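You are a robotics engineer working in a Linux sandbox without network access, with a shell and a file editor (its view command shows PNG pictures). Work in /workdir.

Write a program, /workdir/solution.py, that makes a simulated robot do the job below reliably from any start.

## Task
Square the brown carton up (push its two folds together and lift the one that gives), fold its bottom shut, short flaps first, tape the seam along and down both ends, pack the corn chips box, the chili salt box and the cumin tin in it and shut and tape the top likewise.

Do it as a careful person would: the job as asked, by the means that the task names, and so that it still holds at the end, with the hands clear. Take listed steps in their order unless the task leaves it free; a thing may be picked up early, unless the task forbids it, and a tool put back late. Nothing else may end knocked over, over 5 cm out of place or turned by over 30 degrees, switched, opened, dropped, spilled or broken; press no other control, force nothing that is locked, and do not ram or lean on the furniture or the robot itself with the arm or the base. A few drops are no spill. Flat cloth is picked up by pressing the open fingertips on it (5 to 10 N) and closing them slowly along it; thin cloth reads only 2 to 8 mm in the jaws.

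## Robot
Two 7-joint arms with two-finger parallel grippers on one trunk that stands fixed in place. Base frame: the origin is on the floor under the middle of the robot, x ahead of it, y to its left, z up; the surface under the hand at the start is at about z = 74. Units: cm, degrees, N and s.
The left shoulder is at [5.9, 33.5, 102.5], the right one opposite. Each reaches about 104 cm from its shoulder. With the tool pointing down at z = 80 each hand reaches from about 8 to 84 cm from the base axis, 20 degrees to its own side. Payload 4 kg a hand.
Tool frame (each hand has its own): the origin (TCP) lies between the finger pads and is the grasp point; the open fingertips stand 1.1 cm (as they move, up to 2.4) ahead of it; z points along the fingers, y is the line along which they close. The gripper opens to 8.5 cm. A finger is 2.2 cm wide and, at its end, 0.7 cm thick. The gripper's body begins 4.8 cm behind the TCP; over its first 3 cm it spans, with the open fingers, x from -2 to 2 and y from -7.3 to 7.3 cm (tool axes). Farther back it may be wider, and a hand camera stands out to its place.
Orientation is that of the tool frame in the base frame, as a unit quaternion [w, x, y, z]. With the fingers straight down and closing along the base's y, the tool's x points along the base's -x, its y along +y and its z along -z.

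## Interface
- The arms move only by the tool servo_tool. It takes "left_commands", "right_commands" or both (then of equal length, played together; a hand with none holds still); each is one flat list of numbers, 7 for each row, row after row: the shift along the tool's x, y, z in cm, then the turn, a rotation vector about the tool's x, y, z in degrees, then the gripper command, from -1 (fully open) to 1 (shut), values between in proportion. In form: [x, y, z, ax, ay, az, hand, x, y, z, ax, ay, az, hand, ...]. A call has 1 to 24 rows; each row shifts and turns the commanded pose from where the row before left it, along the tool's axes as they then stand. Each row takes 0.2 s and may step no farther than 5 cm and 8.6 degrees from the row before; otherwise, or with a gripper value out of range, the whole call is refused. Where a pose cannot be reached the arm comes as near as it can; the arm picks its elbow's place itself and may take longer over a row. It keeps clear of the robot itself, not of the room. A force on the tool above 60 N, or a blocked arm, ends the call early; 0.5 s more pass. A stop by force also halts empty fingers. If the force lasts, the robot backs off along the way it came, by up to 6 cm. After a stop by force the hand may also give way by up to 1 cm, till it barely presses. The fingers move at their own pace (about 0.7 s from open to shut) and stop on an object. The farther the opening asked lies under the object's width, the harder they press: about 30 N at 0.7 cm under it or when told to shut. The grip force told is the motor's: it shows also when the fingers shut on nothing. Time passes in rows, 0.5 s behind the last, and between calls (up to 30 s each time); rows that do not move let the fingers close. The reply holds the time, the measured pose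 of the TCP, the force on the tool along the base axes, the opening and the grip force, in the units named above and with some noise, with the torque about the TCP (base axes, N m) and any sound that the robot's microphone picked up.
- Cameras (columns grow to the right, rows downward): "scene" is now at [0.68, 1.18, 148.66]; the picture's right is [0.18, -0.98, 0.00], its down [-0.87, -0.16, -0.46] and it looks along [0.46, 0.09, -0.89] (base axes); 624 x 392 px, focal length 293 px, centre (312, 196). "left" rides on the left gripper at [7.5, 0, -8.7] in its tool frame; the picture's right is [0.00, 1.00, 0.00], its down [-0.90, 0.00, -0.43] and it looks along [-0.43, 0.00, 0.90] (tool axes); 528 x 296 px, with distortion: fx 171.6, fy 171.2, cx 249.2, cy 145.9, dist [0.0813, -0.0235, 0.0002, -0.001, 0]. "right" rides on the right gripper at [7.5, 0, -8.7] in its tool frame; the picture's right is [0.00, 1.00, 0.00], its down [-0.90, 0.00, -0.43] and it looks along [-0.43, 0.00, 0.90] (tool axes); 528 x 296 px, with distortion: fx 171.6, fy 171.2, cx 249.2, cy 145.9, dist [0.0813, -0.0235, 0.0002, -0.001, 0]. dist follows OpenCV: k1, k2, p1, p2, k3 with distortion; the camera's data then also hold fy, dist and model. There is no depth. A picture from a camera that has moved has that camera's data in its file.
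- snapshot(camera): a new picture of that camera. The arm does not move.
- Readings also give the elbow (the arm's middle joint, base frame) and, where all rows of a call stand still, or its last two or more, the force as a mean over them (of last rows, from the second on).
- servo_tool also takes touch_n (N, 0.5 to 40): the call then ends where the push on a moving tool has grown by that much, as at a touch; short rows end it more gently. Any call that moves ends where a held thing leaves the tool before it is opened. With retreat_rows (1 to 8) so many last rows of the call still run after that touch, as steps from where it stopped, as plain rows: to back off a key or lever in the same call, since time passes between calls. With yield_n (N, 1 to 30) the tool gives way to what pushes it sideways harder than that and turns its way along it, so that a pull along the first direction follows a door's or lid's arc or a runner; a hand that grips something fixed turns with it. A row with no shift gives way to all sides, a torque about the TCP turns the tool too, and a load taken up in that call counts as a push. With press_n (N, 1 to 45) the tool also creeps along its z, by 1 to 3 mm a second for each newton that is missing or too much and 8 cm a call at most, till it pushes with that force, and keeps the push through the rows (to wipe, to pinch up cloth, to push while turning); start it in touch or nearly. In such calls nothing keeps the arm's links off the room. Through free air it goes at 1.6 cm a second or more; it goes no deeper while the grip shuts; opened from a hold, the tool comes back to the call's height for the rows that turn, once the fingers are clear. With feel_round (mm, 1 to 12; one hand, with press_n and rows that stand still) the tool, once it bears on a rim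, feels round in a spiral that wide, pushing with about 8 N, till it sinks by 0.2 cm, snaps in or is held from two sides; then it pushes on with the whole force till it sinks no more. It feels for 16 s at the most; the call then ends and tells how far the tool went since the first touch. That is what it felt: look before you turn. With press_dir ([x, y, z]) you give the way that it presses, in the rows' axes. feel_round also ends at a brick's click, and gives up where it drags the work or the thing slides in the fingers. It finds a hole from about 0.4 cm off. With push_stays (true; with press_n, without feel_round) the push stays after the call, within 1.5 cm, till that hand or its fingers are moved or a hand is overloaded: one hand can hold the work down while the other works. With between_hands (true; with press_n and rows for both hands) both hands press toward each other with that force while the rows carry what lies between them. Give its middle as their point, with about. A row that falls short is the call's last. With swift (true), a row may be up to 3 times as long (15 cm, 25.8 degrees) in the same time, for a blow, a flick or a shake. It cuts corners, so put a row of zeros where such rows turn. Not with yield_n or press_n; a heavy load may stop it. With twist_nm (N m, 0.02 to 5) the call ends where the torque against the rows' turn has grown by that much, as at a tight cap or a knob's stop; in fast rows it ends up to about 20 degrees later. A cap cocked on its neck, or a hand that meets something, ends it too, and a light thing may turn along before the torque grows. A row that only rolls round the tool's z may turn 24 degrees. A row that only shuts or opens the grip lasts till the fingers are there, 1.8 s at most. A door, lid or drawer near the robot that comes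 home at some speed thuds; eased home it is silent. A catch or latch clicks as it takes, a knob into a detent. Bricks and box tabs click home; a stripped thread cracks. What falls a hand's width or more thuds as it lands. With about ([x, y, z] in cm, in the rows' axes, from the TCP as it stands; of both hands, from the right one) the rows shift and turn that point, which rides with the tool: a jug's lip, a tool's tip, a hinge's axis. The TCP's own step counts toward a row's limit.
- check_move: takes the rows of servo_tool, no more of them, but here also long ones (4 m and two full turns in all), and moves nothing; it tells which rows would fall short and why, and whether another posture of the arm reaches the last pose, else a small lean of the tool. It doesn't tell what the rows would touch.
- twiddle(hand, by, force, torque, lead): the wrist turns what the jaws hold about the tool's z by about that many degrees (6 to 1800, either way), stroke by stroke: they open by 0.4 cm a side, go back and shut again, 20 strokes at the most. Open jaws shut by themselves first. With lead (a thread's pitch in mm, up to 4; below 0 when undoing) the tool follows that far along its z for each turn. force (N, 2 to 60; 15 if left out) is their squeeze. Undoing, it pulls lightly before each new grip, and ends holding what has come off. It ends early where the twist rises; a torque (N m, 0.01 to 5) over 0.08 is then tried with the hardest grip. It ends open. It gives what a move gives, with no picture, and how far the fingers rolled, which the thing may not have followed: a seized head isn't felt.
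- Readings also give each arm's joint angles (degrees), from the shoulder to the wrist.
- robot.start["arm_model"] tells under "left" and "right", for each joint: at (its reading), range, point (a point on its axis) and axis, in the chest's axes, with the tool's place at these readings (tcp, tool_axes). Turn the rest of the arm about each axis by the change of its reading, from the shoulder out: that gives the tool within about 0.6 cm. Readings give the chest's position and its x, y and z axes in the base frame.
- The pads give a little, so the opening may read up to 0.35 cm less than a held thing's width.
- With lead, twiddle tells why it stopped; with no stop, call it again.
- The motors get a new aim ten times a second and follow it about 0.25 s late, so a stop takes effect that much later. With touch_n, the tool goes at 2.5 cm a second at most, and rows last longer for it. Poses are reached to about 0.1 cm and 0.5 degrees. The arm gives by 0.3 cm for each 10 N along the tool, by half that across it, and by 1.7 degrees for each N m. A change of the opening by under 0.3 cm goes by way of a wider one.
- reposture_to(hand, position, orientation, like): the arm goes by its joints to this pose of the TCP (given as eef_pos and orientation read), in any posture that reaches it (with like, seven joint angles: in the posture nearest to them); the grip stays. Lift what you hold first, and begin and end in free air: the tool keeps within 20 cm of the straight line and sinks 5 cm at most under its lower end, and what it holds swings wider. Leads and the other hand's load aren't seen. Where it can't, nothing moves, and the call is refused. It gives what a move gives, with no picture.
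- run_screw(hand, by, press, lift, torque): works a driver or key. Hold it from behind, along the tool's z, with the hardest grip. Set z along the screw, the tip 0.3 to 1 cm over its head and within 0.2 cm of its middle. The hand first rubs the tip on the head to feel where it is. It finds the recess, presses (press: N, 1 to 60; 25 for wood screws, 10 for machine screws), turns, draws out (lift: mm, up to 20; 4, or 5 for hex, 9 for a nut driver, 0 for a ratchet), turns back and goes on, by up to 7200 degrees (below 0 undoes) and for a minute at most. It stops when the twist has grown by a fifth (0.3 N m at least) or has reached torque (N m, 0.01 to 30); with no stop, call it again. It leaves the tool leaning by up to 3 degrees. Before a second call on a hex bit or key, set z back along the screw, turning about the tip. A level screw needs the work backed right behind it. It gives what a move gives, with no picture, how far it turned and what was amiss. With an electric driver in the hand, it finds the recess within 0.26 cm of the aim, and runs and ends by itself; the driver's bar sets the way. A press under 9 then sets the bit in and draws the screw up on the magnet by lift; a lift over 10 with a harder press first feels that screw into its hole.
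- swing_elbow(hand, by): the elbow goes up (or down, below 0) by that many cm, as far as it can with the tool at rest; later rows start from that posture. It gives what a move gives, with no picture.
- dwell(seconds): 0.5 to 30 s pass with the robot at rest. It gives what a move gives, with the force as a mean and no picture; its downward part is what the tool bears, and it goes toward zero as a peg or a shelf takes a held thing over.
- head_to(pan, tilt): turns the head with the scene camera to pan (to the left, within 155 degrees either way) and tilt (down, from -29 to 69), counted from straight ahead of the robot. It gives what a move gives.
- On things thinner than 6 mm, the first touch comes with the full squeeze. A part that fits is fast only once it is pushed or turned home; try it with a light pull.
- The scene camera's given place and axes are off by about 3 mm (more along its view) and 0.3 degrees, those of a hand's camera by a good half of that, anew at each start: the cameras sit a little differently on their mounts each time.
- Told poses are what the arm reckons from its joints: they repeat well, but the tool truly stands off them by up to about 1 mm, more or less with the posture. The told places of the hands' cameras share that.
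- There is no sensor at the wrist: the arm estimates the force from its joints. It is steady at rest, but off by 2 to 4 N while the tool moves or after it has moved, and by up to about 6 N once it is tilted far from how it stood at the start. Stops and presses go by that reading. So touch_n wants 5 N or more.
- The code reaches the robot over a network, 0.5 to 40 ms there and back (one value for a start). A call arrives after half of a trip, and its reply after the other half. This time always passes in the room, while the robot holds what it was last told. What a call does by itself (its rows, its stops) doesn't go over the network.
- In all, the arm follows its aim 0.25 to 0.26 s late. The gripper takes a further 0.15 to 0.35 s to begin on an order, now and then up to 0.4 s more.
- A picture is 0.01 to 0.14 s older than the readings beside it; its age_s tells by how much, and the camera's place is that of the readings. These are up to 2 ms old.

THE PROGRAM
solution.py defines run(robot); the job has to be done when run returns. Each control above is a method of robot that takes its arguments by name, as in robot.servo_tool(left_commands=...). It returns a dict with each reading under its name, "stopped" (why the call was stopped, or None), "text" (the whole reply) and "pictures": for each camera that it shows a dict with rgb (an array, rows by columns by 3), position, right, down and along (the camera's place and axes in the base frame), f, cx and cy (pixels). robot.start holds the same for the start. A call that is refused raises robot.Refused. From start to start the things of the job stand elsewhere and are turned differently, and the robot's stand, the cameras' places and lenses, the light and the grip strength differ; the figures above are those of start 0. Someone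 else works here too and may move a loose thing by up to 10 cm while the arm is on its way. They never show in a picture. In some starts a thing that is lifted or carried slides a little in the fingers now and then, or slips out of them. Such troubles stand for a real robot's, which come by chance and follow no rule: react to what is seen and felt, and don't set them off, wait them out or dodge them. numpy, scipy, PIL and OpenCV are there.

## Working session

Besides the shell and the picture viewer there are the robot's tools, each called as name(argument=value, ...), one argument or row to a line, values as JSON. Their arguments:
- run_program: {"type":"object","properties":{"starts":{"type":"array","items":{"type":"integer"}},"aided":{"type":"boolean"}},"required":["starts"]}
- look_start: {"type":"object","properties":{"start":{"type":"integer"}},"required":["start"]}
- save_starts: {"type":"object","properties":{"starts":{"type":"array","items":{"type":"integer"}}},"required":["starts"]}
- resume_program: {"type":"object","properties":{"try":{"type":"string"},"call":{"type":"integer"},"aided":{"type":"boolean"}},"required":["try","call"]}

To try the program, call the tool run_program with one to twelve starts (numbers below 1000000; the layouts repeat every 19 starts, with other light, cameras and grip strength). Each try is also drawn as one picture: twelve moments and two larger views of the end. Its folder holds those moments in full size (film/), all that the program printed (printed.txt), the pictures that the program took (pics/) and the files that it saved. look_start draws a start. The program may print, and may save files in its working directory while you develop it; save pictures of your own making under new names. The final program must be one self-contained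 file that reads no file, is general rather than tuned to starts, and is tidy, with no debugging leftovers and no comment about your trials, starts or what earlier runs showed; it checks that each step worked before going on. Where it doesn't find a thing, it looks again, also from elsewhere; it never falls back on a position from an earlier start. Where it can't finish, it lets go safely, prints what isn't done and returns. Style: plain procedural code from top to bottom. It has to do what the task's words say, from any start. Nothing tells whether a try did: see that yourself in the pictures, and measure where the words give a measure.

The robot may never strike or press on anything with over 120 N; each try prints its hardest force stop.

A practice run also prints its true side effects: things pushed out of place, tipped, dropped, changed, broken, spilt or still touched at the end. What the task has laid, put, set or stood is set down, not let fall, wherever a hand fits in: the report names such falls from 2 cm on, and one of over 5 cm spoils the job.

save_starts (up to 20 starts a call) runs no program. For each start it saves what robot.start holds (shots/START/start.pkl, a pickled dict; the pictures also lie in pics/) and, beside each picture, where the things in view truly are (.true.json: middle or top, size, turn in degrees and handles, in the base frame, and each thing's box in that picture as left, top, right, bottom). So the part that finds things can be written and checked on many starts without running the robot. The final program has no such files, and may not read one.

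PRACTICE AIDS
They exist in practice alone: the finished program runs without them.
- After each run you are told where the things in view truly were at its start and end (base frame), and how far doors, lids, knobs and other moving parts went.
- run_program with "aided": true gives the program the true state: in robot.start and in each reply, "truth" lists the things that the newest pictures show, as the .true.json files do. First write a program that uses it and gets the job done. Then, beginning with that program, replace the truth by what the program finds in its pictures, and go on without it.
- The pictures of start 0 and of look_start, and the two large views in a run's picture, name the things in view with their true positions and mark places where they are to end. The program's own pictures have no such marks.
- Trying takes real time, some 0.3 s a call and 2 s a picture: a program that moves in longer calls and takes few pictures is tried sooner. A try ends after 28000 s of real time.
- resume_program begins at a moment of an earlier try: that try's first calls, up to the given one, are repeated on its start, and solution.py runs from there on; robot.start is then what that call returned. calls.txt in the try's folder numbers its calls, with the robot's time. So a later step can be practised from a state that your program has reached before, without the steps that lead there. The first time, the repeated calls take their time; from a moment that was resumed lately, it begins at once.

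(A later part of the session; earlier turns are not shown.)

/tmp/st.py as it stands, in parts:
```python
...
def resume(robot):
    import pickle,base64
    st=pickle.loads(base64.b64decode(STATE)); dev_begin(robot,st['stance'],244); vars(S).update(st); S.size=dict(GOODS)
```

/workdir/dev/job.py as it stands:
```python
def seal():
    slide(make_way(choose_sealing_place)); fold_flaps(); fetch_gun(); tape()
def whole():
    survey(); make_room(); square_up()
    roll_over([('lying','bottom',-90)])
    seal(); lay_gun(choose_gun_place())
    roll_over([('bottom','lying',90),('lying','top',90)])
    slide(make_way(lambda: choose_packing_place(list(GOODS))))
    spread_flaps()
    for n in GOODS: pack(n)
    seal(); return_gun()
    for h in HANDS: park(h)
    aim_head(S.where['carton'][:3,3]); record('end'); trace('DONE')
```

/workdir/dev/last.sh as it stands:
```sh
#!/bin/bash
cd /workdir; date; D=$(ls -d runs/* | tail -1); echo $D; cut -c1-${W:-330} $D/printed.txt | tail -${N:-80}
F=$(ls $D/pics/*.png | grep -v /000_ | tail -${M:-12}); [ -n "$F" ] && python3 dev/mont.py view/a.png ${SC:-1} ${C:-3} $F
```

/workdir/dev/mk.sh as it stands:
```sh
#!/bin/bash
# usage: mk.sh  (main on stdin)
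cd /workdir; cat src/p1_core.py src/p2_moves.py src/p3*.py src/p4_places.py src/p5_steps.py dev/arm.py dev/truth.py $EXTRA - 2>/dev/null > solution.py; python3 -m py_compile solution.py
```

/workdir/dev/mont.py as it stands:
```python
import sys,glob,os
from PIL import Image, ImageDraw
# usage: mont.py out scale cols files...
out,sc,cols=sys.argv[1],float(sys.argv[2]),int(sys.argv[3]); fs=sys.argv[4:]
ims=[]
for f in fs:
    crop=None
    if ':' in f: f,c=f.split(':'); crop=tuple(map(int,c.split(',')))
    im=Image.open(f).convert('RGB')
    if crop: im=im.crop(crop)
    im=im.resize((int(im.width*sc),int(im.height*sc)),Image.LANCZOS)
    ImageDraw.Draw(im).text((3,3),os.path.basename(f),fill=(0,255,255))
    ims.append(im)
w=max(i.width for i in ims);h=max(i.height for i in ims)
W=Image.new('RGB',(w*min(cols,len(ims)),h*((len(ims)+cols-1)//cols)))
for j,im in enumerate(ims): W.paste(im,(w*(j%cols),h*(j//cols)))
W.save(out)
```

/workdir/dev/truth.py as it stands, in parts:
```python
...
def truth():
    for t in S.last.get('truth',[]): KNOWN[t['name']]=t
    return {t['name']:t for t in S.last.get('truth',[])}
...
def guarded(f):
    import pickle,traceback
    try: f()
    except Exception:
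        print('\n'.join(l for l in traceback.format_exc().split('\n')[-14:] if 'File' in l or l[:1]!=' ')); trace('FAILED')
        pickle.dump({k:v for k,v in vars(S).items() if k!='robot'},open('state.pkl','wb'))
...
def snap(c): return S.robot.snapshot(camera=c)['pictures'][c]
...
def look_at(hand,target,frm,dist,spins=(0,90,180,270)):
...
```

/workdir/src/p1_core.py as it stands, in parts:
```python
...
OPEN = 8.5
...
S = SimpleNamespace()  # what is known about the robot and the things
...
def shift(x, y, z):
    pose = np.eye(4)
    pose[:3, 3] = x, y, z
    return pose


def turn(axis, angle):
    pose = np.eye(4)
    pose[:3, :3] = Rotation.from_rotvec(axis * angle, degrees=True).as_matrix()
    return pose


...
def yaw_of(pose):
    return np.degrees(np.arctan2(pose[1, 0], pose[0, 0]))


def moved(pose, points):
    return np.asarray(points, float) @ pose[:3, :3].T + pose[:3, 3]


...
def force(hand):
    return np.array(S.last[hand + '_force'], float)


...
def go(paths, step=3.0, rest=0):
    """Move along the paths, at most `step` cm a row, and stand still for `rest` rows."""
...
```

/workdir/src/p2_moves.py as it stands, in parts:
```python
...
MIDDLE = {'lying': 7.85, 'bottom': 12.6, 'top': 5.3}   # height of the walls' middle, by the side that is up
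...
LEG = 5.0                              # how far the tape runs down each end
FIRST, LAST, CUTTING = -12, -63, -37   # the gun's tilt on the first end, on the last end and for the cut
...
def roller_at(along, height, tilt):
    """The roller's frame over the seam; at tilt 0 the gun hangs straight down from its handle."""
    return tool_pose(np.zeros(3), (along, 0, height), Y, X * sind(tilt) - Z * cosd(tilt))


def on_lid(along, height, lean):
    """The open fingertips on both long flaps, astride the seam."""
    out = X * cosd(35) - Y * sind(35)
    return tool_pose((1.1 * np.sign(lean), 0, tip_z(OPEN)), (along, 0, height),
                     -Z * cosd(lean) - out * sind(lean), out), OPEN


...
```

resume_program(
  try="051_start20",
  call=244,
  aided=true,
)

```text
start 20: the program ran to its end; ended at 595 s after 96 calls; force stops 0; side effects: tape gun is still touched; picture: runs/054_start20/film.png
truly, at the start (base frame, cm): brown carton middle [44.2, -17.1, 74.2], turned -86.0 degrees; corn chips box middle [45.7, 9.2, 76.0], turned 28.0 degrees; brown carton inside top [39.8, -17.4, 81.8], turned -86.0 degrees; chili salt box middle [61.3, 1.7, 75.8], turned -126.0 degrees; cumin tin middle [48.7, -0.8, 75.9], turned 165.0 degrees; brown carton back wall middle [45.2, -32.0, 75.1], turned to 178.0 degrees (shut 90.0, open 0.0); brown carton back top flap middle [54.1, -31.5, 75.1], turned to 0.0 degrees (shut 90.0, open 0.0); brown carton back bottom flap middle [36.3, -32.6, 75.1], turned to 0.0 degrees (shut 90.0, open 0.0); brown carton left wall middle [44.0, -13.6, 74.8], turned to 2.0 degrees (shut 90.0, open 0.0); brown carton front top flap middle [53.1, -16.5, 74.2], turned to 0.0 degrees (shut 90.0, open 0.0);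 brown carton front bottom flap middle [35.4, -17.6, 74.2], turned to 0.0 degrees (shut 90.0, open 0.0); brown carton left top flap middle [52.5, -13.0, 74.8], turned to 0.0 degrees (shut 90.0, open 0.0); brown carton left bottom flap middle [35.5, -14.1, 74.8], turned to 0.0 degrees (shut 90.0, open 0.0); red tape gun middle [54.8, -52.2, 76.9], turned 25.0 degrees
truly, at the end (base frame, cm): brown carton middle [35.0, -13.3, 86.6], turned -131.0 degrees; corn chips box middle [45.7, 9.2, 76.0], turned 28.0 degrees; brown carton inside top [40.9, -18.3, 91.1], turned -131.0 degrees; red tape gun middle [39.4, -48.3, 102.5], turned -1.0 degrees; brown carton right bottom flap middle [36.0, -24.0, 91.0], turned to 94.2 degrees (shut 90.0, open 0.0); brown carton right wall middle [33.5, -26.9, 86.6], turned to 89.5 degrees (shut 90.0, open 0.0); brown carton front bottom flap middle [37.4, -15.3, 94.0], turned to 53.5 degrees (shut 90.0, open 0.0); brown carton back bottom flap middle [44.3, -21.4, 94.0], turned to 53.5 degrees (shut 90.0, open 0.0); brown carton right top flap middle [33.5, -26.9, 78.2], turned to 0.0 degrees (shut 90.0, open 0.0); brown carton back wall middle [46.6, -23.4, 86.6], turned to 90.5 degrees (shut 90.0, open 0.0); brown carton left bottom flap middle [45.6, -12.8, 91.3], turned to 91.1 degrees (shut 90.0, open 0.0); brown carton front top flap middle [35.1, -13.3, 77.8], turned to 0.3 degrees (shut 90.0, open 0.0); brown carton back top flap middle [46.6, -23.4, 77.8], turned to 0.8 degrees (shut 90.0, open 0.0); brown carton left wall middle [48.1, -9.9, 86.6], turned to 89.5 degrees (shut 90.0, open 0.0); brown carton left top flap middle [48.1, -9.9, 78.2], turned to -0.0 degrees (shut 90.0, open 0.0)
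truly, parts that move: brown carton back wall turns from 90 (shut) to 0 (open) degrees: 178 at the start, 89.4 to 178 on the way, 90.5 at the end; brown carton back top flap turns from 90 (shut) to 0 (open) degrees: 0 at the start, 0 to 2.8 on the way, 0.8 at the end; brown carton back bottom flap turns from 90 (shut) to 0 (open) degrees: 0 at the start, 0 to 90.7 on the way, 53.5 at the end; brown carton left wall turns from 90 (shut) to 0 (open) degrees: 2 at the start, 2 to 90.6 on the way, 89.5 at the end; brown carton front top flap turns from 90 (shut) to 0 (open) degrees: 0 at the start, -1.9 to 0.8 on the way, 0.3 at the end; brown carton front bottom flap turns from 90 (shut) to 0 (open) degrees: 0 at the start, 0 to 90.7 on the way, 53.5 at the end; brown carton left top flap turns from 90 (shut) to 0 (open) degrees: 0 at the start, 0 to 0 on the way, -0 at the end; brown carton left bottom flap turns from 90 (shut) to 0 (open) degrees: 0 at the start, 0 to 96.6 on the way, 91.1 at the end
, 0.6, -12.0] [-5.37, 1.03] [-2.0, 0.0, 3.0] [35.2, -13.7, 86.6] 
LEFT stopped in row 5 (left hand): the held thing left the tool; the commanded pose is now the measured o 285
r [-3.0, 0.9, -16.0] [-3.21, 1.02] [-1.0, 0.0, -0.0] [35.1, -13.6, 86.6] 
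r [-1.0, 0.9, -20.2] [-1.29, 1.01] [-0.0, -2.0, 0.0] [35.1, -13.6, 86.6] 
r [1.0, 0.9, -24.4] [0.68, 1.01] [-1.0, 0.0, -1.0] [35.1, -13.6, 86.6] 
r [3.0, 0.9, -28.6] [2.63, 0.98] [-2.0, 1.0, 1.0] [35.1, -13.6, 86.6] 
r [5.0, 0.8, -32.8] [4.61, 0.97] [-2.0, -1.0, 1.0] [35.1, -13.6, 86.6] 
r [7.0, 0.7, -37.0] [6.57, 0.95] [-3.0, -1.0, 0.0] [35.1, -13.6, 86.6] 
felt 1.40 [35.2, -13.7, 86.6] 
r [7.5, 0.6, -42.0] [7.06, 0.87] [-1.0, -1.0, 0.0] [35.3, -13.8, 86.6] 
r [8.2, 0.5, -47.2] [7.73, 0.82] [-2.0, -1.0, -0.0] [35.3, -13.8, 86.6] 
r [8.8, 0.3, -52.5] [8.32, 0.76] [-1.0, -1.0, 1.0] [35.3, -13.8, 86.6] 
r [9.5, 0.2, -57.8] [9.04, 0.67] [-2.0, -1.0, 0.0] [35.3, -13.8, 86.6] 
r [10.2, -0.0, -63.0] [9.79, 0.48] [-2.0, -1.0, 1.0] [35.3, -13.8, 86.6] 
r [10.7, -0.2, -63.0] [10.23, 0.38] [-2.0, -0.0, 0.0] [35.3, -13.8, 86.6] 
r [10.9, -0.2, -63.0] [10.47, 0.36] [-2.0, -1.0, 1.0] [35.3, -13.8, 86.6] 
r [11.2, -0.2, -63.0] [10.67, 0.34] [-2.0, -1.0, 0.0] [35.3, -13.8, 86.6] 
r [11.4, -0.2, -63.0] [10.87, 0.32] [-2.0, -1.0, 1.0] [35.3, -13.8, 86.6] 
r [11.7, -0.2, -63.0] [11.18, 0.31] [-2.0, -2.0, 1.0] [35.3, -13.8, 86.6] 
r [11.9, -0.2, -63.0] [11.76, 0.12] [2.0, -2.0, 1.0] [35.3, -13.8, 86.6] 
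r [12.2, -0.2, -63.0] [11.99, -0.02] [1.0, -2.0, -1.0] [35.3, -13.8, 86.6] 
r [12.4, -0.2, -63.0] [12.45, -0.48] [-0.0, -1.0, -6.0] [35.3, -13.8, 86.6] 
r [12.5, -1.0, -63.0] [12.42, -1.13] [-1.0, -1.0, -8.0] [35.3, -13.8, 86.6] 
r [11.9, -1.3, -63.0] [12.22, -1.78] [5.0, -1.0, -6.0] [35.3, -13.8, 86.6] 
r [11.7, -2.2, -63.0] [12.05, -2.69] [5.0, -1.0, -6.0] [35.3, -13.8, 86.6] 
   ! red tape gun moved [ 0.3  0.2 -0.2] in right #316
r [11.5, -3.2, -63.0] [11.83, -3.63] [5.0, -1.0, -6.0] [35.3, -13.8, 86.6] 
r [11.3, -4.1, -63.0] [11.65, -4.59] [5.0, -1.0, -5.0] [35.3, -13.8, 86.6] 
r [11.1, -5.0, -63.0] [11.51, -5.52] [5.0, -1.0, -5.0] [35.3, -13.8, 86.6] 
   ! red tape gun moved [ 0.2  0.3 -0.2] in right #324
cut -28 [11.83, -4.89] [35.4, -13.8, 86.6] 
   ! red tape gun moved [-0.4 -0.5  0.2] in right #326
r [14.6, -5.0, -28.0] [14.4, -5.21] [-1.0, 1.0, -7.0] [35.4, -13.8, 86.6] 
r [17, -3, -37] [16.89, -3.21] [0.0, -1.0, -7.0] [35.3, -13.8, 86.6] 
taped [35.0, -13.3, 86.6] 
   ! red tape gun moved [-0.2 -0.   0.6] in right #332
```

```bash
cd /workdir; head -12 runs/054_start20/printed.txt; N=0 SC=1.5 C=2 M=2 dev/last.sh; python3 dev/mont.py view/b.png 3 2 runs/052_start20/pics/296_left.png:100,0,260,90 runs/051_start20/pics/261_right.png:120,0,320,112 runs/051_start30/pics/$(ls runs/051_start30/pics | grep right.png | sed -n 4p):120,0,320,112 runs/051_start20/pics/026_right.png:120,0,320,112
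```

```text
felt 1.70 [35.1, -13.5, 86.6] 
r [-14.5, -5.0, -12.0] [-14.53, -5.09] [-0.0, -0.0, -7.0] [35.1, -13.5, 86.6] 
felt -10.00 [35.1, -13.9, 86.8] 
r [-10.0, -5.0, -12.0] [-11.34, -4.66] [-9.0, -1.0, -4.0] [35.1, -13.9, 86.8] 
r [-10.0, 0.0, -12.0] [-10.61, 0.33] [-4.0, 1.0, -3.0] [35.3, -13.7, 86.6] 
r [-9.3, 1.8, -12.0] [-9.38, 1.85] [-1.0, -0.0, -6.0] [35.2, -13.7, 86.6] 
felt -0.60 [35.2, -13.7, 86.6] 
r [-5.0, 0.6, -12.0] [-5.37, 1.03] [-2.0, 0.0, 3.0] [35.2, -13.7, 86.6] 
LEFT stopped in row 5 (left hand): the held thing left the tool; the commanded pose is now the measured o 285
r [-3.0, 0.9, -16.0] [-3.21, 1.02] [-1.0, 0.0, -0.0] [35.1, -13.6, 86.6] 
r [-1.0, 0.9, -20.2] [-1.29, 1.01] [-0.0, -2.0, 0.0] [35.1, -13.6, 86.6] 
r [1.0, 0.9, -24.4] [0.68, 1.01] [-1.0, 0.0, -1.0] [35.1, -13.6, 86.6] 
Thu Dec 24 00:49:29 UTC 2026
runs/054_start20
```

View /workdir/view/a.png

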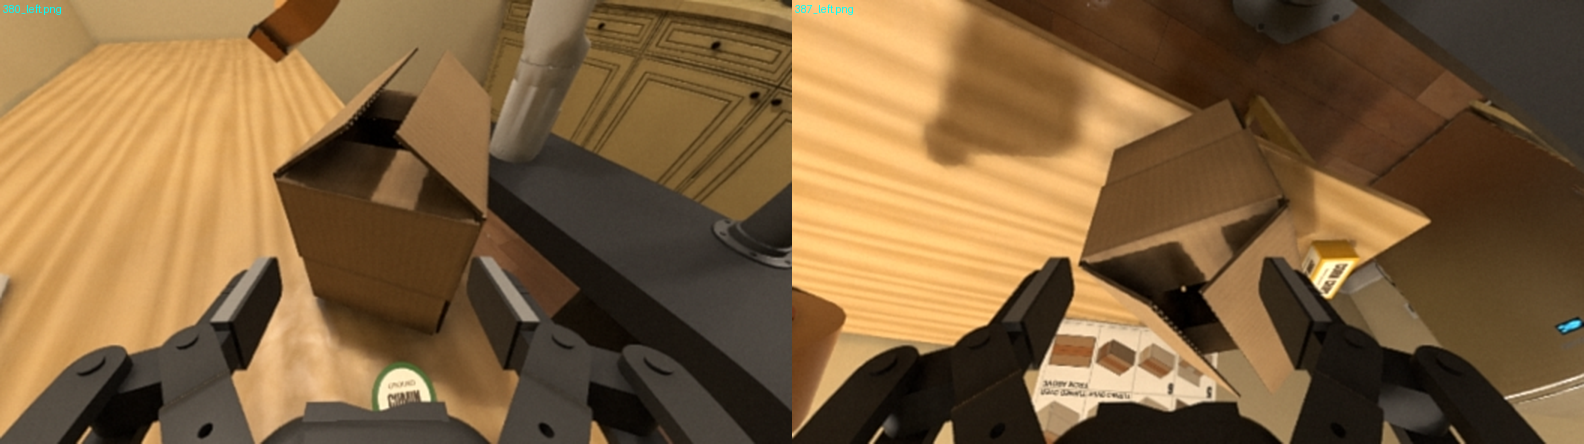

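```bash
cd /workdir; cat > /tmp/main.py <<'EOF'
def trace(tag):
    t=truth().get('brown carton'); h=' '.join(x[7:] for x in S.heard); S.heard=[]
    print(tag,t and t['centre'],h)
def exp():
    C=S.where['carton']; R=turn(Z,yaw_of(C)); lid=C@shift(0,0,MIDDLE[S.stance]+5.3)
    gun=lambda a,h,t:(lid@roller_at(a,h,t)@S.grip,0.0)
    def roll(*spots,step=.5):
        go({'right':[gun(*s) for s in spots]},step,2); trace(f'r {np.round(spots[-1],1).tolist()} {np.round(force("right")@lid[:3,:3],0).tolist()}')
    look_at('left',moved(lid,(-13,0,-2)),moved(R,(-.1,-1,.25)),19,(0,))
    for a in (-14,-12.4,-11.8):
        roll((a,-LEG,FIRST)); snap('left')
    roll((-14,-LEG,FIRST),(-14,-LEG,-2))
    for a in (-12.8,-12.4,-12,-11.6): roll((a,-LEG,-2))
    snap('left'); roll((-11.6,-2,-2)); snap('left'); roll((-13,-1,-2)); snap('left')
def run(robot):
    resume(robot); guarded(exp)
EOF
EXTRA="dev/aided.py dev/job.py /tmp/st.py" dev/mk.sh < /tmp/main.py
```

```text
(no output)
```

resume_program(
  try="051_start20",
  call=244,
)

```text
start 20: the program ran to its end; ended at 449 s after 16 calls; force stops 0; side effects: tape gun is still touched; picture: runs/055_start20/film.png
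truly, at the start (base frame, cm): brown carton middle [44.2, -17.1, 74.2], turned -86.0 degrees; corn chips box middle [45.7, 9.2, 76.0], turned 28.0 degrees; brown carton inside top [39.8, -17.4, 81.8], turned -86.0 degrees; chili salt box middle [61.3, 1.7, 75.8], turned -126.0 degrees; cumin tin middle [48.7, -0.8, 75.9], turned 165.0 degrees; brown carton back wall middle [45.2, -32.0, 75.1], turned to 178.0 degrees (shut 90.0, open 0.0); brown carton back top flap middle [54.1, -31.5, 75.1], turned to 0.0 degrees (shut 90.0, open 0.0); brown carton back bottom flap middle [36.3, -32.6, 75.1], turned to 0.0 degrees (shut 90.0, open 0.0); brown carton left wall middle [44.0, -13.6, 74.8], turned to 2.0 degrees (shut 90.0, open 0.0); brown carton front top flap middle [53.1, -16.5, 74.2], turned to 0.0 degrees (shut 90.0, open 0.0); brown carton front bottom flap middle [35.4, -17.6, 74.2], turned to 0.0 degrees (shut 90.0, open 0.0); brown carton left top flap middle [52.5, -13.0, 74.8], turned to 0.0 degrees (shut 90.0, open 0.0); brown carton left bottom flap middle [35.5, -14.1, 74.8], turned to 0.0 degrees (shut 90.0, open 0.0); red tape gun middle [54.8, -52.2, 76.9], turned 25.0 degrees
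truly, at the end (base frame, cm): brown carton middle [34.5, -13.9, 86.6], turned -129.0 degrees; corn chips box middle [45.7, 9.2, 76.0], turned 28.0 degrees; brown carton inside top [40.5, -18.8, 91.1], turned -129.0 degrees; chili salt box middle [61.3, 1.7, 75.8], turned -126.0 degrees; cumin tin middle [48.7, -0.8, 75.9], turned 165.0 degrees; red tape gun middle [52.2, -5.1, 105.4], turned -18.0 degrees; brown carton front bottom flap middle [36.9, -15.9, 94.0], turned to 53.1 degrees (shut 90.0, open 0.0); brown carton back bottom flap middle [43.7, -22.2, 94.0], turned to 53.2 degrees (shut 90.0, open 0.0); brown carton right bottom flap middle [35.7, -24.9, 91.1], turned to 94.0 degrees (shut 90.0, open 0.0); brown carton left bottom flap middle [44.8, -13.2, 91.3], turned to 91.0 degrees (shut 90.0, open 0.0); brown carton right wall middle [33.2, -27.7, 86.6], turned to 87.5 degrees (shut 90.0, open 0.0); brown carton back wall middle [46.0, -24.1, 86.6], turned to 92.5 degrees (shut 90.0, open 0.0); brown carton left wall middle [47.3, -10.4, 86.6], turned to 87.5 degrees (shut 90.0, open 0.0); brown carton right top flap middle [33.2, -27.7, 78.2], turned to 0.0 degrees (shut 90.0, open 0.0); brown carton front top flap middle [34.5, -14.0, 77.8], turned to 0.6 degrees (shut 90.0, open 0.0); brown carton back top flap middle [46.0, -24.1, 77.8], turned to 1.4 degrees (shut 90.0, open 0.0)
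truly, parts that move: brown carton back wall turns from 90 (shut) to 0 (open) degrees: 178 at the start, 91.7 to 178 on the way, 92.5 at the end; brown carton back top flap turns from 90 (shut) to 0 (open) degrees: 0 at the start, 0 to 1.4 on the way, 1.4 at the end; brown carton back bottom flap turns from 90 (shut) to 0 (open) degrees: 0 at the start, 0 to 53.3 on the way, 53.2 at the end; brown carton left wall turns from 90 (shut) to 0 (open) degrees: 2 at the start, 2 to 88.3 on the way, 87.5 at the end; brown carton front top flap turns from 90 (shut) to 0 (open) degrees: 0 at the start, 0 to 0.6 on the way, 0.6 at the end; brown carton front bottom flap turns from 90 (shut) to 0 (open) degrees: 0 at the start, 0 to 53.2 on the way, 53.1 at the end; brown carton left top flap turns from 90 (shut) to 0 (open) degrees: 0 at the start, 0 to 0 on the way, 0 at the end; brown carton left bottom flap turns from 90 (shut) to 0 (open) degrees: 0 at the start, 0 to 91.1 on the way, 91 at the end
cannot look from [-0.7  0.7  0.2]
r [-14.0, -5.0, -12.0] [-0.0, 1.0, -6.0] None 
r [-12.4, -5.0, -12.0] [-1.0, 0.0, -6.0] None 
r [-11.8, -5.0, -12.0] [-2.0, -0.0, -7.0] None 
r [-14.0, -5.0, -2.0] [1.0, -0.0, -7.0] None 
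r [-12.8, -5.0, -2.0] [1.0, 0.0, -7.0] None 
r [-12.4, -5.0, -2.0] [0.0, 0.0, -5.0] None 
r [-12.0, -5.0, -2.0] [-0.0, 1.0, -6.0] None 
r [-11.6, -5.0, -2.0] [-1.0, -0.0, -6.0] None 
r [-11.6, -2.0, -2.0] [0.0, -0.0, -7.0] None 
r [-13, -1, -2] [0.0, 1.0, -7.0] None
```

```bash
cd /workdir; N=0 SC=1.3 C=3 M=6 dev/last.sh
```

```text
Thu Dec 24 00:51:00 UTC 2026
runs/055_start20
```

View /workdir/view/a.png

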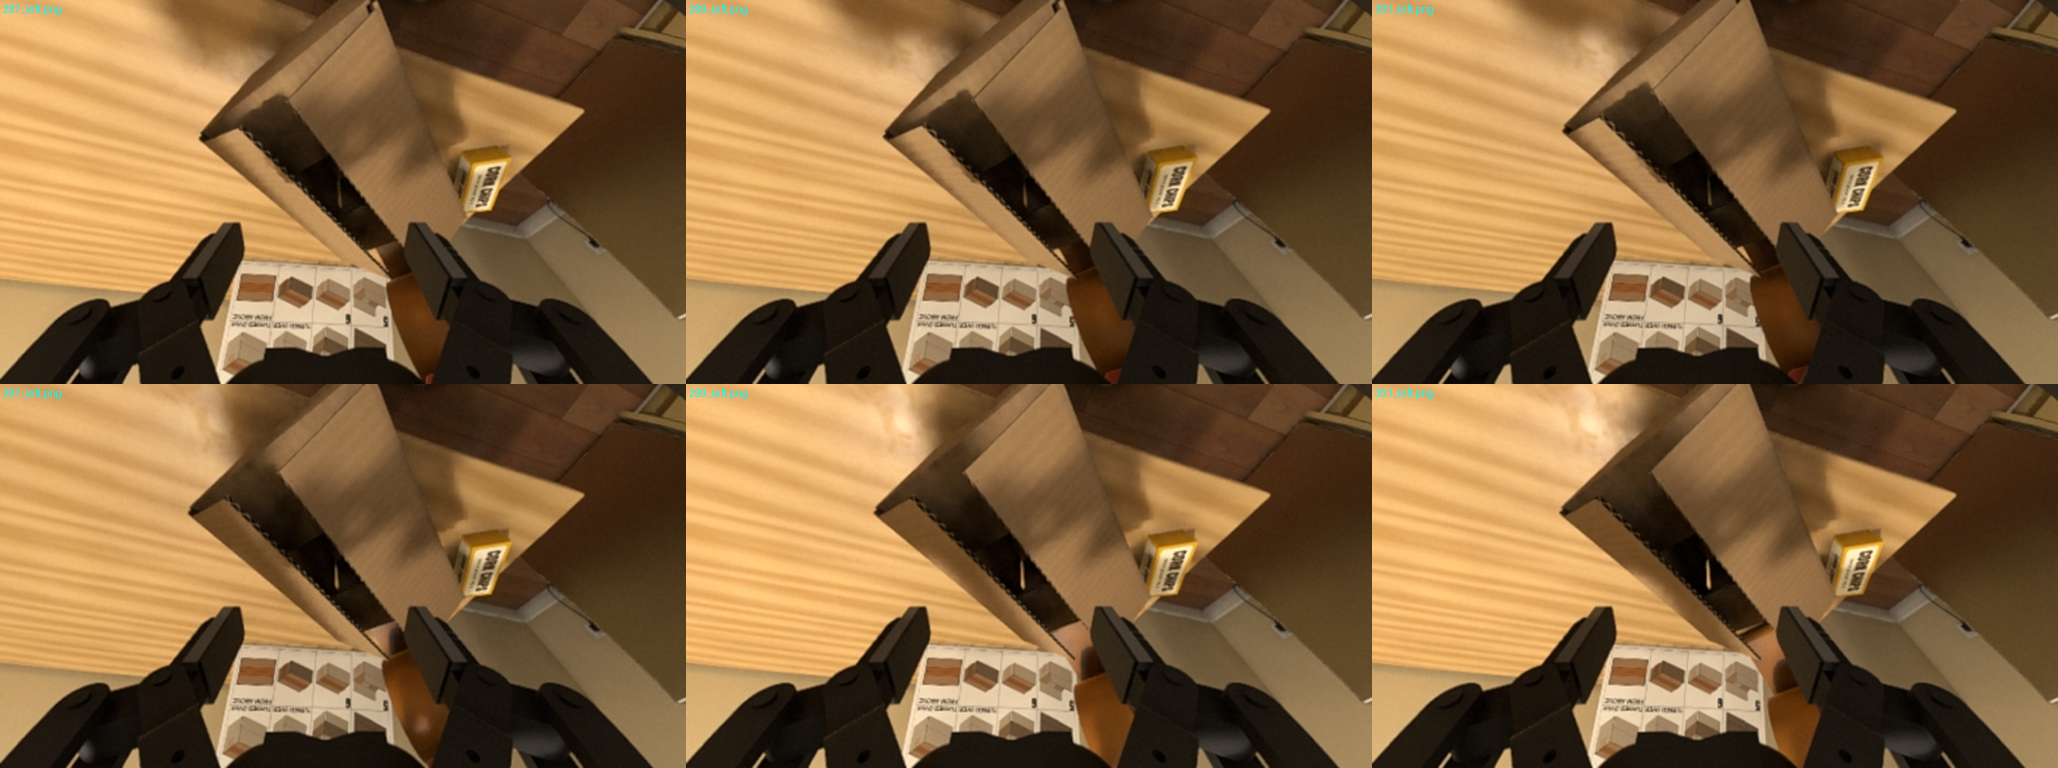

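```bash
cd /workdir; cat > /tmp/main.py <<'EOF'
def trace(tag):
    t=truth().get('brown carton'); h=' '.join(x[7:] for x in S.heard); S.heard=[]
    print(tag,h)
def exp():
    C=S.where['carton']; R=turn(Z,yaw_of(C)); lid=C@shift(0,0,MIDDLE[S.stance]+5.3)
    gun=lambda a,h,t:(lid@roller_at(a,h,t)@S.grip,0.0)
    def roll(*spots,step=.5):
        go({'right':[gun(*s) for s in spots]},step,2); trace(f'r {np.round(spots[-1],1).tolist()} {np.round(force("right")@lid[:3,:3],0).tolist()}')
    roll((-14.5,-LEG,FIRST))
    for d,dist in (((-.15,-1,.3),21),((-.15,-1,.5),22),((-.3,-1,.5),24),((-.1,-1,.8),24)):
        if look_at('left',moved(lid,(-13,0,-1)),moved(R,d),dist,range(0,360,45)) is not None: break
    for a in (-12.4,-11.8):
        roll((a,-LEG,FIRST)); snap('left')
    roll((-11.8,-2,FIRST)); snap('left')
def run(robot):
    resume(robot); guarded(exp)
EOF
EXTRA="dev/aided.py dev/job.py /tmp/st.py" dev/mk.sh < /tmp/main.py
```

```text
(no output)
```

resume_program(
  try="051_start20",
  call=244,
)

```text
start 20: the program ran to its end; ended at 474 s after 19 calls; force stops 0; side effects: tape gun is still touched; picture: runs/056_start20/film.png
truly, at the start (base frame, cm): brown carton middle [44.2, -17.1, 74.2], turned -86.0 degrees; corn chips box middle [45.7, 9.2, 76.0], turned 28.0 degrees; brown carton inside top [39.8, -17.4, 81.8], turned -86.0 degrees; chili salt box middle [61.3, 1.7, 75.8], turned -126.0 degrees; cumin tin middle [48.7, -0.8, 75.9], turned 165.0 degrees; brown carton back wall middle [45.2, -32.0, 75.1], turned to 178.0 degrees (shut 90.0, open 0.0); brown carton back top flap middle [54.1, -31.5, 75.1], turned to 0.0 degrees (shut 90.0, open 0.0); brown carton back bottom flap middle [36.3, -32.6, 75.1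], turned to 0.0 degrees (shut 90.0, open 0.0); brown carton left wall middle [44.0, -13.6, 74.8], turned to 2.0 degrees (shut 90.0, open 0.0); brown carton front top flap middle [53.1, -16.5, 74.2], turned to 0.0 degrees (shut 90.0, open 0.0); brown carton front bottom flap middle [35.4, -17.6, 74.2], turned to 0.0 degrees (shut 90.0, open 0.0); brown carton left top flap middle [52.5, -13.0, 74.8], turned to 0.0 degrees (shut 90.0, open 0.0); brown carton left bottom flap middle [35.5, -14.1, 74.8], turned to 0.0 degrees (shut 90.0, open 0.0); red tape gun middle [54.8, -52.2, 76.9], turned 25.0 degrees
truly, at the end (base frame, cm): brown carton middle [28.5, -11.2, 86.5], turned -107.0 degrees; corn chips box middle [45.7, 9.2, 76.0], turned 28.0 degrees; brown carton inside top [35.7, -13.6, 91.2], turned -107.0 degrees; chili salt box middle [61.3, 1.7, 75.8], turned -126.0 degrees; cumin tin middle [48.7, -0.8, 75.9], turned 165.0 degrees; red tape gun middle [49.4, -7.9, 104.7], turned 48.0 degrees; brown carton left wall middle [39.0, -3.1, 87.0], turned to 87.4 degrees (shut 90.0, open 0.0); brown carton left bottom flap middle [37.6, -6.8, 91.5], turned to 91.0 degrees (shut 90.0, open 0.0); brown carton left top flap middle [39.4, -3.0, 78.5], turned to 0.0 degrees (shut 90.0, open 0.0); brown carton back bottom flap middle [39.8, -15.6, 94.2], turned to 52.9 degrees (shut 90.0, open 0.0); brown carton back wall middle [43.0, -16.4, 86.9], turned to 92.6 degrees (shut 90.0, open 0.0); brown carton front bottom flap middle [31.1, -12.2, 93.9], turned to 52.9 degrees (shut 90.0, open 0.0); brown carton right bottom flap middle [33.5, -21.0, 90.9], turned to 93.9 degrees (shut 90.0, open 0.0); brown carton front top flap middle [28.9, -11.1, 77.6], turned to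 0.7 degrees (shut 90.0, open 0.0); brown carton right wall middle [32.5, -24.5, 86.4], turned to 87.4 degrees (shut 90.0, open 0.0)
truly, parts that move: brown carton back wall turns from 90 (shut) to 0 (open) degrees: 178 at the start, 91.7 to 178 on the way, 92.6 at the end; brown carton back top flap turns from 90 (shut) to 0 (open) degrees: 0 at the start, 0 to 1.4 on the way, 1.4 at the end; brown carton back bottom flap turns from 90 (shut) to 0 (open) degrees: 0 at the start, 0 to 53.3 on the way, 52.9 at the end; brown carton left wall turns from 90 (shut) to 0 (open) degrees: 2 at the start, 2 to 88.3 on the way, 87.4 at the end; brown carton front top flap turns from 90 (shut) to 0 (open) degrees: 0 at the start, 0 to 0.7 on the way, 0.7 at the end; brown carton front bottom flap turns from 90 (shut) to 0 (open) degrees: 0 at the start, 0 to 53.2 on the way, 52.9 at the end; brown carton left top flap turns from 90 (shut) to 0 (open) degrees: 0 at the start, 0 to 0 on the way, 0 at the end; brown carton left bottom flap turns from 90 (shut) to 0 (open) degrees: 0 at the start, 0 to 91.1 on the way, 91 at the end
r [-14.5, -5.0, -12.0] [-0.0, 1.0, -7.0] 
r [-12.4, -5.0, -12.0] [0.0, -0.0, -7.0] 
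r [-11.8, -5.0, -12.0] [-1.0, 0.0, -7.0] 
r [-11.8, -2.0, -12.0] [-1.0, 0.0, -6.0]
```

```bash
cd /workdir; N=0 SC=1.8 C=2 M=4 dev/last.sh
```

```text
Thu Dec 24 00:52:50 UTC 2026
runs/056_start20
```

View /workdir/view/a.png

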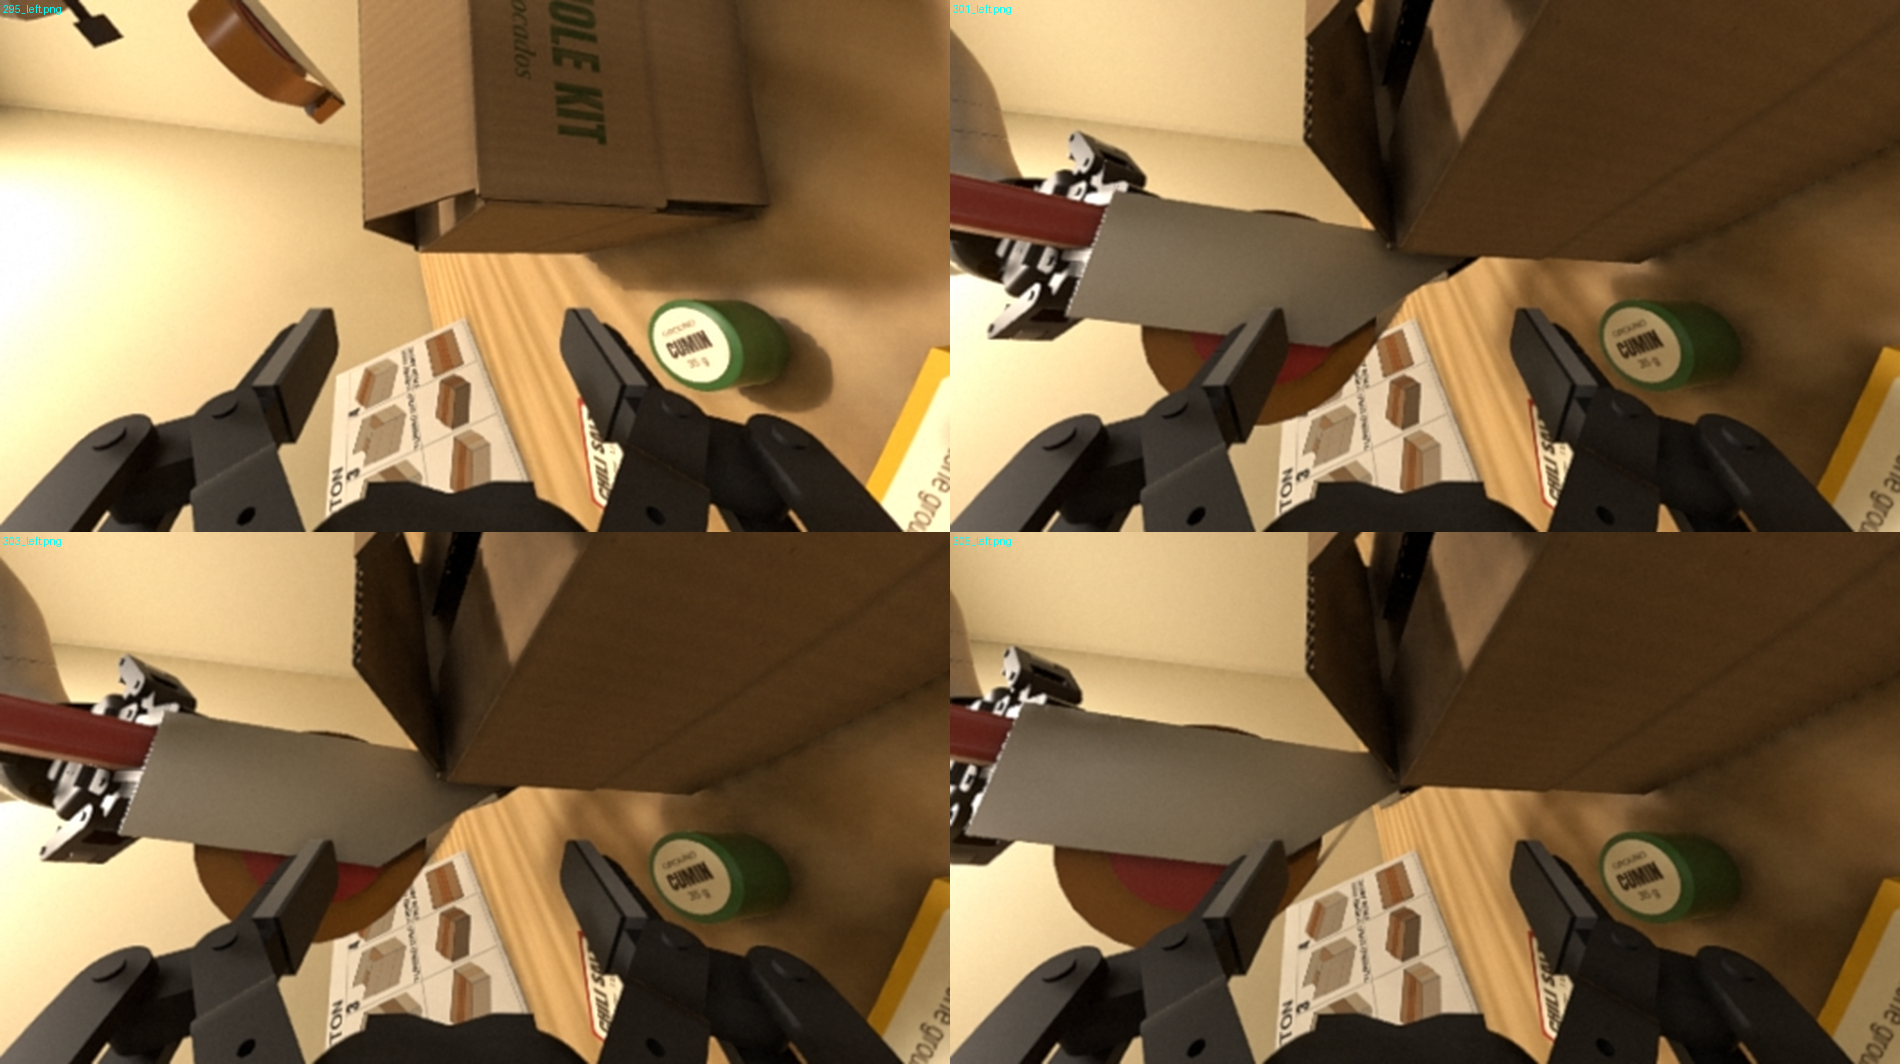

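```bash
cd /workdir; cat > /tmp/main.py <<'EOF'
def trace(tag):
    h=' '.join(x[7:] for x in S.heard); S.heard=[]
    print(tag,h); return h
def exp():
    C=S.where['carton']; R=turn(Z,yaw_of(C)); lid=C@shift(0,0,MIDDLE[S.stance]+5.3)
    gun=lambda a,h,t:(lid@roller_at(a,h,t)@S.grip,0.0)
    def roll(*spots,step=.5):
        go({'right':[gun(*s) for s in spots]},step,2); return trace(f'r {np.round(spots[-1],1).tolist()} {np.round(force("right")@lid[:3,:3],0).tolist()}')
    L=lambda h:(lid@on_lid(6,h,15)[0],OPEN)
    go({'left':[L(5.5),L(-1.7)]},.5)
    if 'truth' in S.last:
        roll((-15,3,FIRST),(-9,3,-20),step=1.5)
        for h in (1.4,1.2,1.0,.8,.6): roll((-9,h,-20))
        for a in (-8,-7,-6,-5): roll((a,.6,-20))
    else:
        for t in (-3,-8,-12):
            roll((-14,-LEG,t))
            for a in (-12.6,-12.2,-11.8,-11.4,-11): roll((a,-LEG,t))
            if roll((-11,-2,t)): break
            roll((-14,-2,t))
def run(robot):
    resume(robot); guarded(exp)
EOF
EXTRA="dev/aided.py dev/job.py /tmp/st.py" dev/mk.sh < /tmp/main.py
```

```text
(no output)
```

resume_program(
  try="051_start20",
  call=244,
)

```text
start 20: the program ran to its end; ended at 474 s after 25 calls; force stops 0; side effects: carton back bottom is still touched; carton front bottom is still touched; tape gun is still touched; picture: runs/057_start20/film.png
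truly, at the start (base frame, cm): brown carton middle [44.2, -17.1, 74.2], turned -86.0 degrees; corn chips box middle [45.7, 9.2, 76.0], turned 28.0 degrees; brown carton inside top [39.8, -17.4, 81.8], turned -86.0 degrees; chili salt box middle [61.3, 1.7, 75.8], turned -126.0 degrees; cumin tin middle [48.7, -0.8, 75.9], turned 165.0 degrees; brown carton back wall middle [45.2, -32.0, 75.1], turned to 178.0 degrees (shut 90.0, open 0.0); brown carton back top flap middle [54.1, -31.5, 75.1], turned to 0.0 degrees (shut 90.0, open 0.0); brown carton back bottom flap middle [36.3, -32.6, 75.1], turned to 0.0 degrees (shut 90.0, open 0.0); brown carton left wall middle [44.0, -13.6, 74.8], turned to 2.0 degrees (shut 90.0, open 0.0); brown carton front top flap middle [53.1, -16.5, 74.2], turned to 0.0 degrees (shut 90.0, open 0.0); brown carton front bottom flap middle [35.4, -17.6, 74.2], turned to 0.0 degrees (shut 90.0, open 0.0); brown carton left top flap middle [52.5, -13.0, 74.8], turned to 0.0 degrees (shut 90.0, open 0.0); brown carton left bottom flap middle [35.5, -14.1, 74.8], turned to 0.0 degrees (shut 90.0, open 0.0); red tape gun middle [54.8, -52.2, 76.9], turned 25.0 degrees
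truly, at the end (base frame, cm): brown carton middle [35.2, -13.7, 86.6], turned -130.0 degrees; corn chips box middle [45.7, 9.2, 76.0], turned 28.0 degrees; brown carton inside top [41.1, -18.6, 91.1], turned -130.0 degrees; chili salt box middle [61.3, 1.7, 75.8], turned -126.0 degrees; cumin tin middle [48.7, -0.8, 75.9], turned 165.0 degrees; brown carton right bottom flap middle [36.3, -24.3, 91.0], turned to 94.1 degrees (shut 90.0, open 0.0); brown carton back bottom flap middle [44.0, -21.2, 91.7], turned to 90.4 degrees (shut 90.0, open 0.0); brown carton front bottom flap middle [38.1, -16.1, 91.7], turned to 90.4 degrees (shut 90.0, open 0.0); red tape gun middle [51.1, -6.2, 104.8], turned 24.0 degrees; brown carton right wall middle [33.9, -27.2, 86.6], turned to 89.7 degrees (shut 90.0, open 0.0); brown carton back wall middle [46.9, -23.6, 86.6], turned to 90.3 degrees (shut 90.0, open 0.0); brown carton left bottom flap middle [45.8, -13.0, 91.2], turned to 91.2 degrees (shut 90.0, open 0.0); brown carton right top flap middle [33.8, -27.2, 78.1], turned to 0.0 degrees (shut 90.0, open 0.0); brown carton back top flap middle [46.8, -23.5, 77.8], turned to 2.4 degrees (shut 90.0, open 0.0); brown carton left wall middle [48.3, -10.1, 86.6], turned to 89.7 degrees (shut 90.0, open 0.0); brown carton front top flap middle [35.2, -13.6, 77.8], turned to -1.1 degrees (shut 90.0, open 0.0)
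truly, parts that move: brown carton back wall turns from 90 (shut) to 0 (open) degrees: 178 at the start, 90.3 to 178 on the way, 90.3 at the end; brown carton back top flap turns from 90 (shut) to 0 (open) degrees: 0 at the start, 0 to 2.9 on the way, 2.4 at the end; brown carton back bottom flap turns from 90 (shut) to 0 (open) degrees: 0 at the start, 0 to 90.4 on the way, 90.4 at the end; brown carton left wall turns from 90 (shut) to 0 (open) degrees: 2 at the start, 2 to 89.7 on the way, 89.7 at the end; brown carton front top flap turns from 90 (shut) to 0 (open) degrees: 0 at the start, -1.3 to 0.6 on the way, -1.1 at the end; brown carton front bottom flap turns from 90 (shut) to 0 (open) degrees: 0 at the start, 0 to 90.4 on the way, 90.4 at the end; brown carton left top flap turns from 90 (shut) to 0 (open) degrees: 0 at the start, 0 to 0 on the way, 0 at the end; brown carton left bottom flap turns from 90 (shut) to 0 (open) degrees: 0 at the start, 0 to 91.2 on the way, 91.2 at the end
r [-14.0, -5.0, -3.0] [1.0, -0.0, -6.0] 
r [-12.6, -5.0, -3.0] [-0.0, -1.0, -7.0] 
r [-12.2, -5.0, -3.0] [-1.0, -0.0, -7.0] 
r [-11.8, -5.0, -3.0] [-3.0, 0.0, -6.0] 
r [-11.4, -5.0, -3.0] [-4.0, 0.0, -6.0] 
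r [-11.0, -5.0, -3.0] [-6.0, -0.0, -5.0] 
r [-11, -2, -3] [-4.0, -0.0, -7.0] 
r [-14, -2, -3] [1.0, 1.0, -8.0] 
r [-14.0, -5.0, -8.0] [1.0, -0.0, -7.0] 
r [-12.6, -5.0, -8.0] [1.0, -0.0, -7.0] 
r [-12.2, -5.0, -8.0] [-2.0, 0.0, -6.0] 
r [-11.8, -5.0, -8.0] [-4.0, -0.0, -7.0] 
r [-11.4, -5.0, -8.0] [-5.0, 1.0, -6.0] 
r [-11.0, -5.0, -8.0] [-6.0, 0.0, -6.0] 
r [-11, -2, -8] [-4.0, 1.0, -7.0] 
r [-14, -2, -8] [1.0, -0.0, -7.0] 
r [-14.0, -5.0, -12.0] [1.0, -0.0, -6.0] 
r [-12.6, -5.0, -12.0] [-0.0, 0.0, -7.0] 
r [-12.2, -5.0, -12.0] [-2.0, -0.0, -7.0] 
r [-11.8, -5.0, -12.0] [-3.0, -0.0, -7.0] 
r [-11.4, -5.0, -12.0] [-5.0, -0.0, -6.0] 
r [-11.0, -5.0, -12.0] [-7.0, -0.0, -6.0] 
r [-11, -2, -12] [-5.0, 0.0, -8.0] 
r [-14, -2, -12] [-0.0, 0.0, -6.0]
```

resume_program(
  try="051_start20",
  call=244,
  aided=true,
)

```text
start 20: the program ran to its end; ended at 451 s after 11 calls; force stops 0; side effects: carton back bottom is still touched; carton front bottom is still touched; tape gun is still touched; picture: runs/058_start20/film.png
truly, at the start (base frame, cm): brown carton middle [44.2, -17.1, 74.2], turned -86.0 degrees; corn chips box middle [45.7, 9.2, 76.0], turned 28.0 degrees; brown carton inside top [39.8, -17.4, 81.8], turned -86.0 degrees; chili salt box middle [61.3, 1.7, 75.8], turned -126.0 degrees; cumin tin middle [48.7, -0.8, 75.9], turned 165.0 degrees; brown carton back wall middle [45.2, -32.0, 75.1], turned to 178.0 degrees (shut 90.0, open 0.0); brown carton back top flap middle [54.1, -31.5, 75.1], turned to 0.0 degrees (shut 90.0, open 0.0); brown carton back bottom flap middle [36.3, -32.6, 75.1], turned to 0.0 degrees (shut 90.0, open 0.0); brown carton left wall middle [44.0, -13.6, 74.8], turned to 2.0 degrees (shut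 90.0, open 0.0); brown carton front top flap middle [53.1, -16.5, 74.2], turned to 0.0 degrees (shut 90.0, open 0.0); brown carton front bottom flap middle [35.4, -17.6, 74.2], turned to 0.0 degrees (shut 90.0, open 0.0); brown carton left top flap middle [52.5, -13.0, 74.8], turned to 0.0 degrees (shut 90.0, open 0.0); brown carton left bottom flap middle [35.5, -14.1, 74.8], turned to 0.0 degrees (shut 90.0, open 0.0); red tape gun middle [54.8, -52.2, 76.9], turned 25.0 degrees
truly, at the end (base frame, cm): brown carton middle [35.1, -13.5, 86.6], turned -129.0 degrees; corn chips box middle [45.7, 9.2, 76.0], turned 28.0 degrees; brown carton inside top [41.1, -18.4, 91.1], turned -129.0 degrees; chili salt box middle [61.3, 1.7, 75.8], turned -126.0 degrees; cumin tin middle [48.7, -0.8, 75.9], turned 165.0 degrees; brown carton right bottom flap middle [36.4, -24.3, 91.0], turned to 94.6 degrees (shut 90.0, open 0.0); brown carton back bottom flap middle [43.9, -21.1, 91.7], turned to 90.6 degrees (shut 90.0, open 0.0); brown carton front bottom flap middle [38.1, -16.0, 91.7], turned to 90.5 degrees (shut 90.0, open 0.0); red tape gun middle [44.3, -14.9, 108.0], turned 35.0 degrees; brown carton right wall middle [33.9, -27.2, 86.6], turned to 88.9 degrees (shut 90.0, open 0.0); brown carton back wall middle [46.8, -23.5, 86.6], turned to 91.1 degrees (shut 90.0, open 0.0); brown carton left bottom flap middle [45.6, -12.8, 91.1], turned to 92.8 degrees (shut 90.0, open 0.0); brown carton right top flap middle [33.9, -27.2, 78.1], turned to 0.0 degrees (shut 90.0, open 0.0); brown carton back top flap middle [46.7, -23.4, 77.8], turned to 2.7 degrees (shut 90.0, open 0.0); brown carton left wall middle [48.1, -9.8, 86.6], turned to 88.9 degrees (shut 90.0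, open 0.0); brown carton front top flap middle [35.1, -13.5, 77.8], turned to -0.8 degrees (shut 90.0, open 0.0)
truly, parts that move: brown carton back wall turns from 90 (shut) to 0 (open) degrees: 178 at the start, 91.1 to 178 on the way, 91.1 at the end; brown carton back top flap turns from 90 (shut) to 0 (open) degrees: 0 at the start, 0 to 2.7 on the way, 2.7 at the end; brown carton back bottom flap turns from 90 (shut) to 0 (open) degrees: 0 at the start, 0 to 90.6 on the way, 90.6 at the end; brown carton left wall turns from 90 (shut) to 0 (open) degrees: 2 at the start, 2 to 88.9 on the way, 88.9 at the end; brown carton front top flap turns from 90 (shut) to 0 (open) degrees: 0 at the start, -0.8 to 0.6 on the way, -0.8 at the end; brown carton front bottom flap turns from 90 (shut) to 0 (open) degrees: 0 at the start, 0 to 90.5 on the way, 90.5 at the end; brown carton left top flap turns from 90 (shut) to 0 (open) degrees: 0 at the start, 0 to 0 on the way, 0 at the end; brown carton left bottom flap turns from 90 (shut) to 0 (open) degrees: 0 at the start, 0 to 92.8 on the way, 92.8 at the end
r [-9, 3, -20] [0.0, -1.0, -7.0] 
r [-9.0, 1.4, -20.0] [1.0, 0.0, -7.0] 
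r [-9.0, 1.2, -20.0] [1.0, 0.0, -7.0] 
r [-9.0, 1.0, -20.0] [1.0, 0.0, -6.0] 
r [-9.0, 0.8, -20.0] [1.0, -0.0, 0.0] 
r [-9.0, 0.6, -20.0] [1.0, -0.0, 4.0] 
r [-8.0, 0.6, -20.0] [-1.0, -0.0, 3.0] 
r [-7.0, 0.6, -20.0] [-1.0, 1.0, 2.0] 
r [-6.0, 0.6, -20.0] [-1.0, 0.0, 4.0] 
r [-5.0, 0.6, -20.0] [-1.0, -1.0, 2.0]
```

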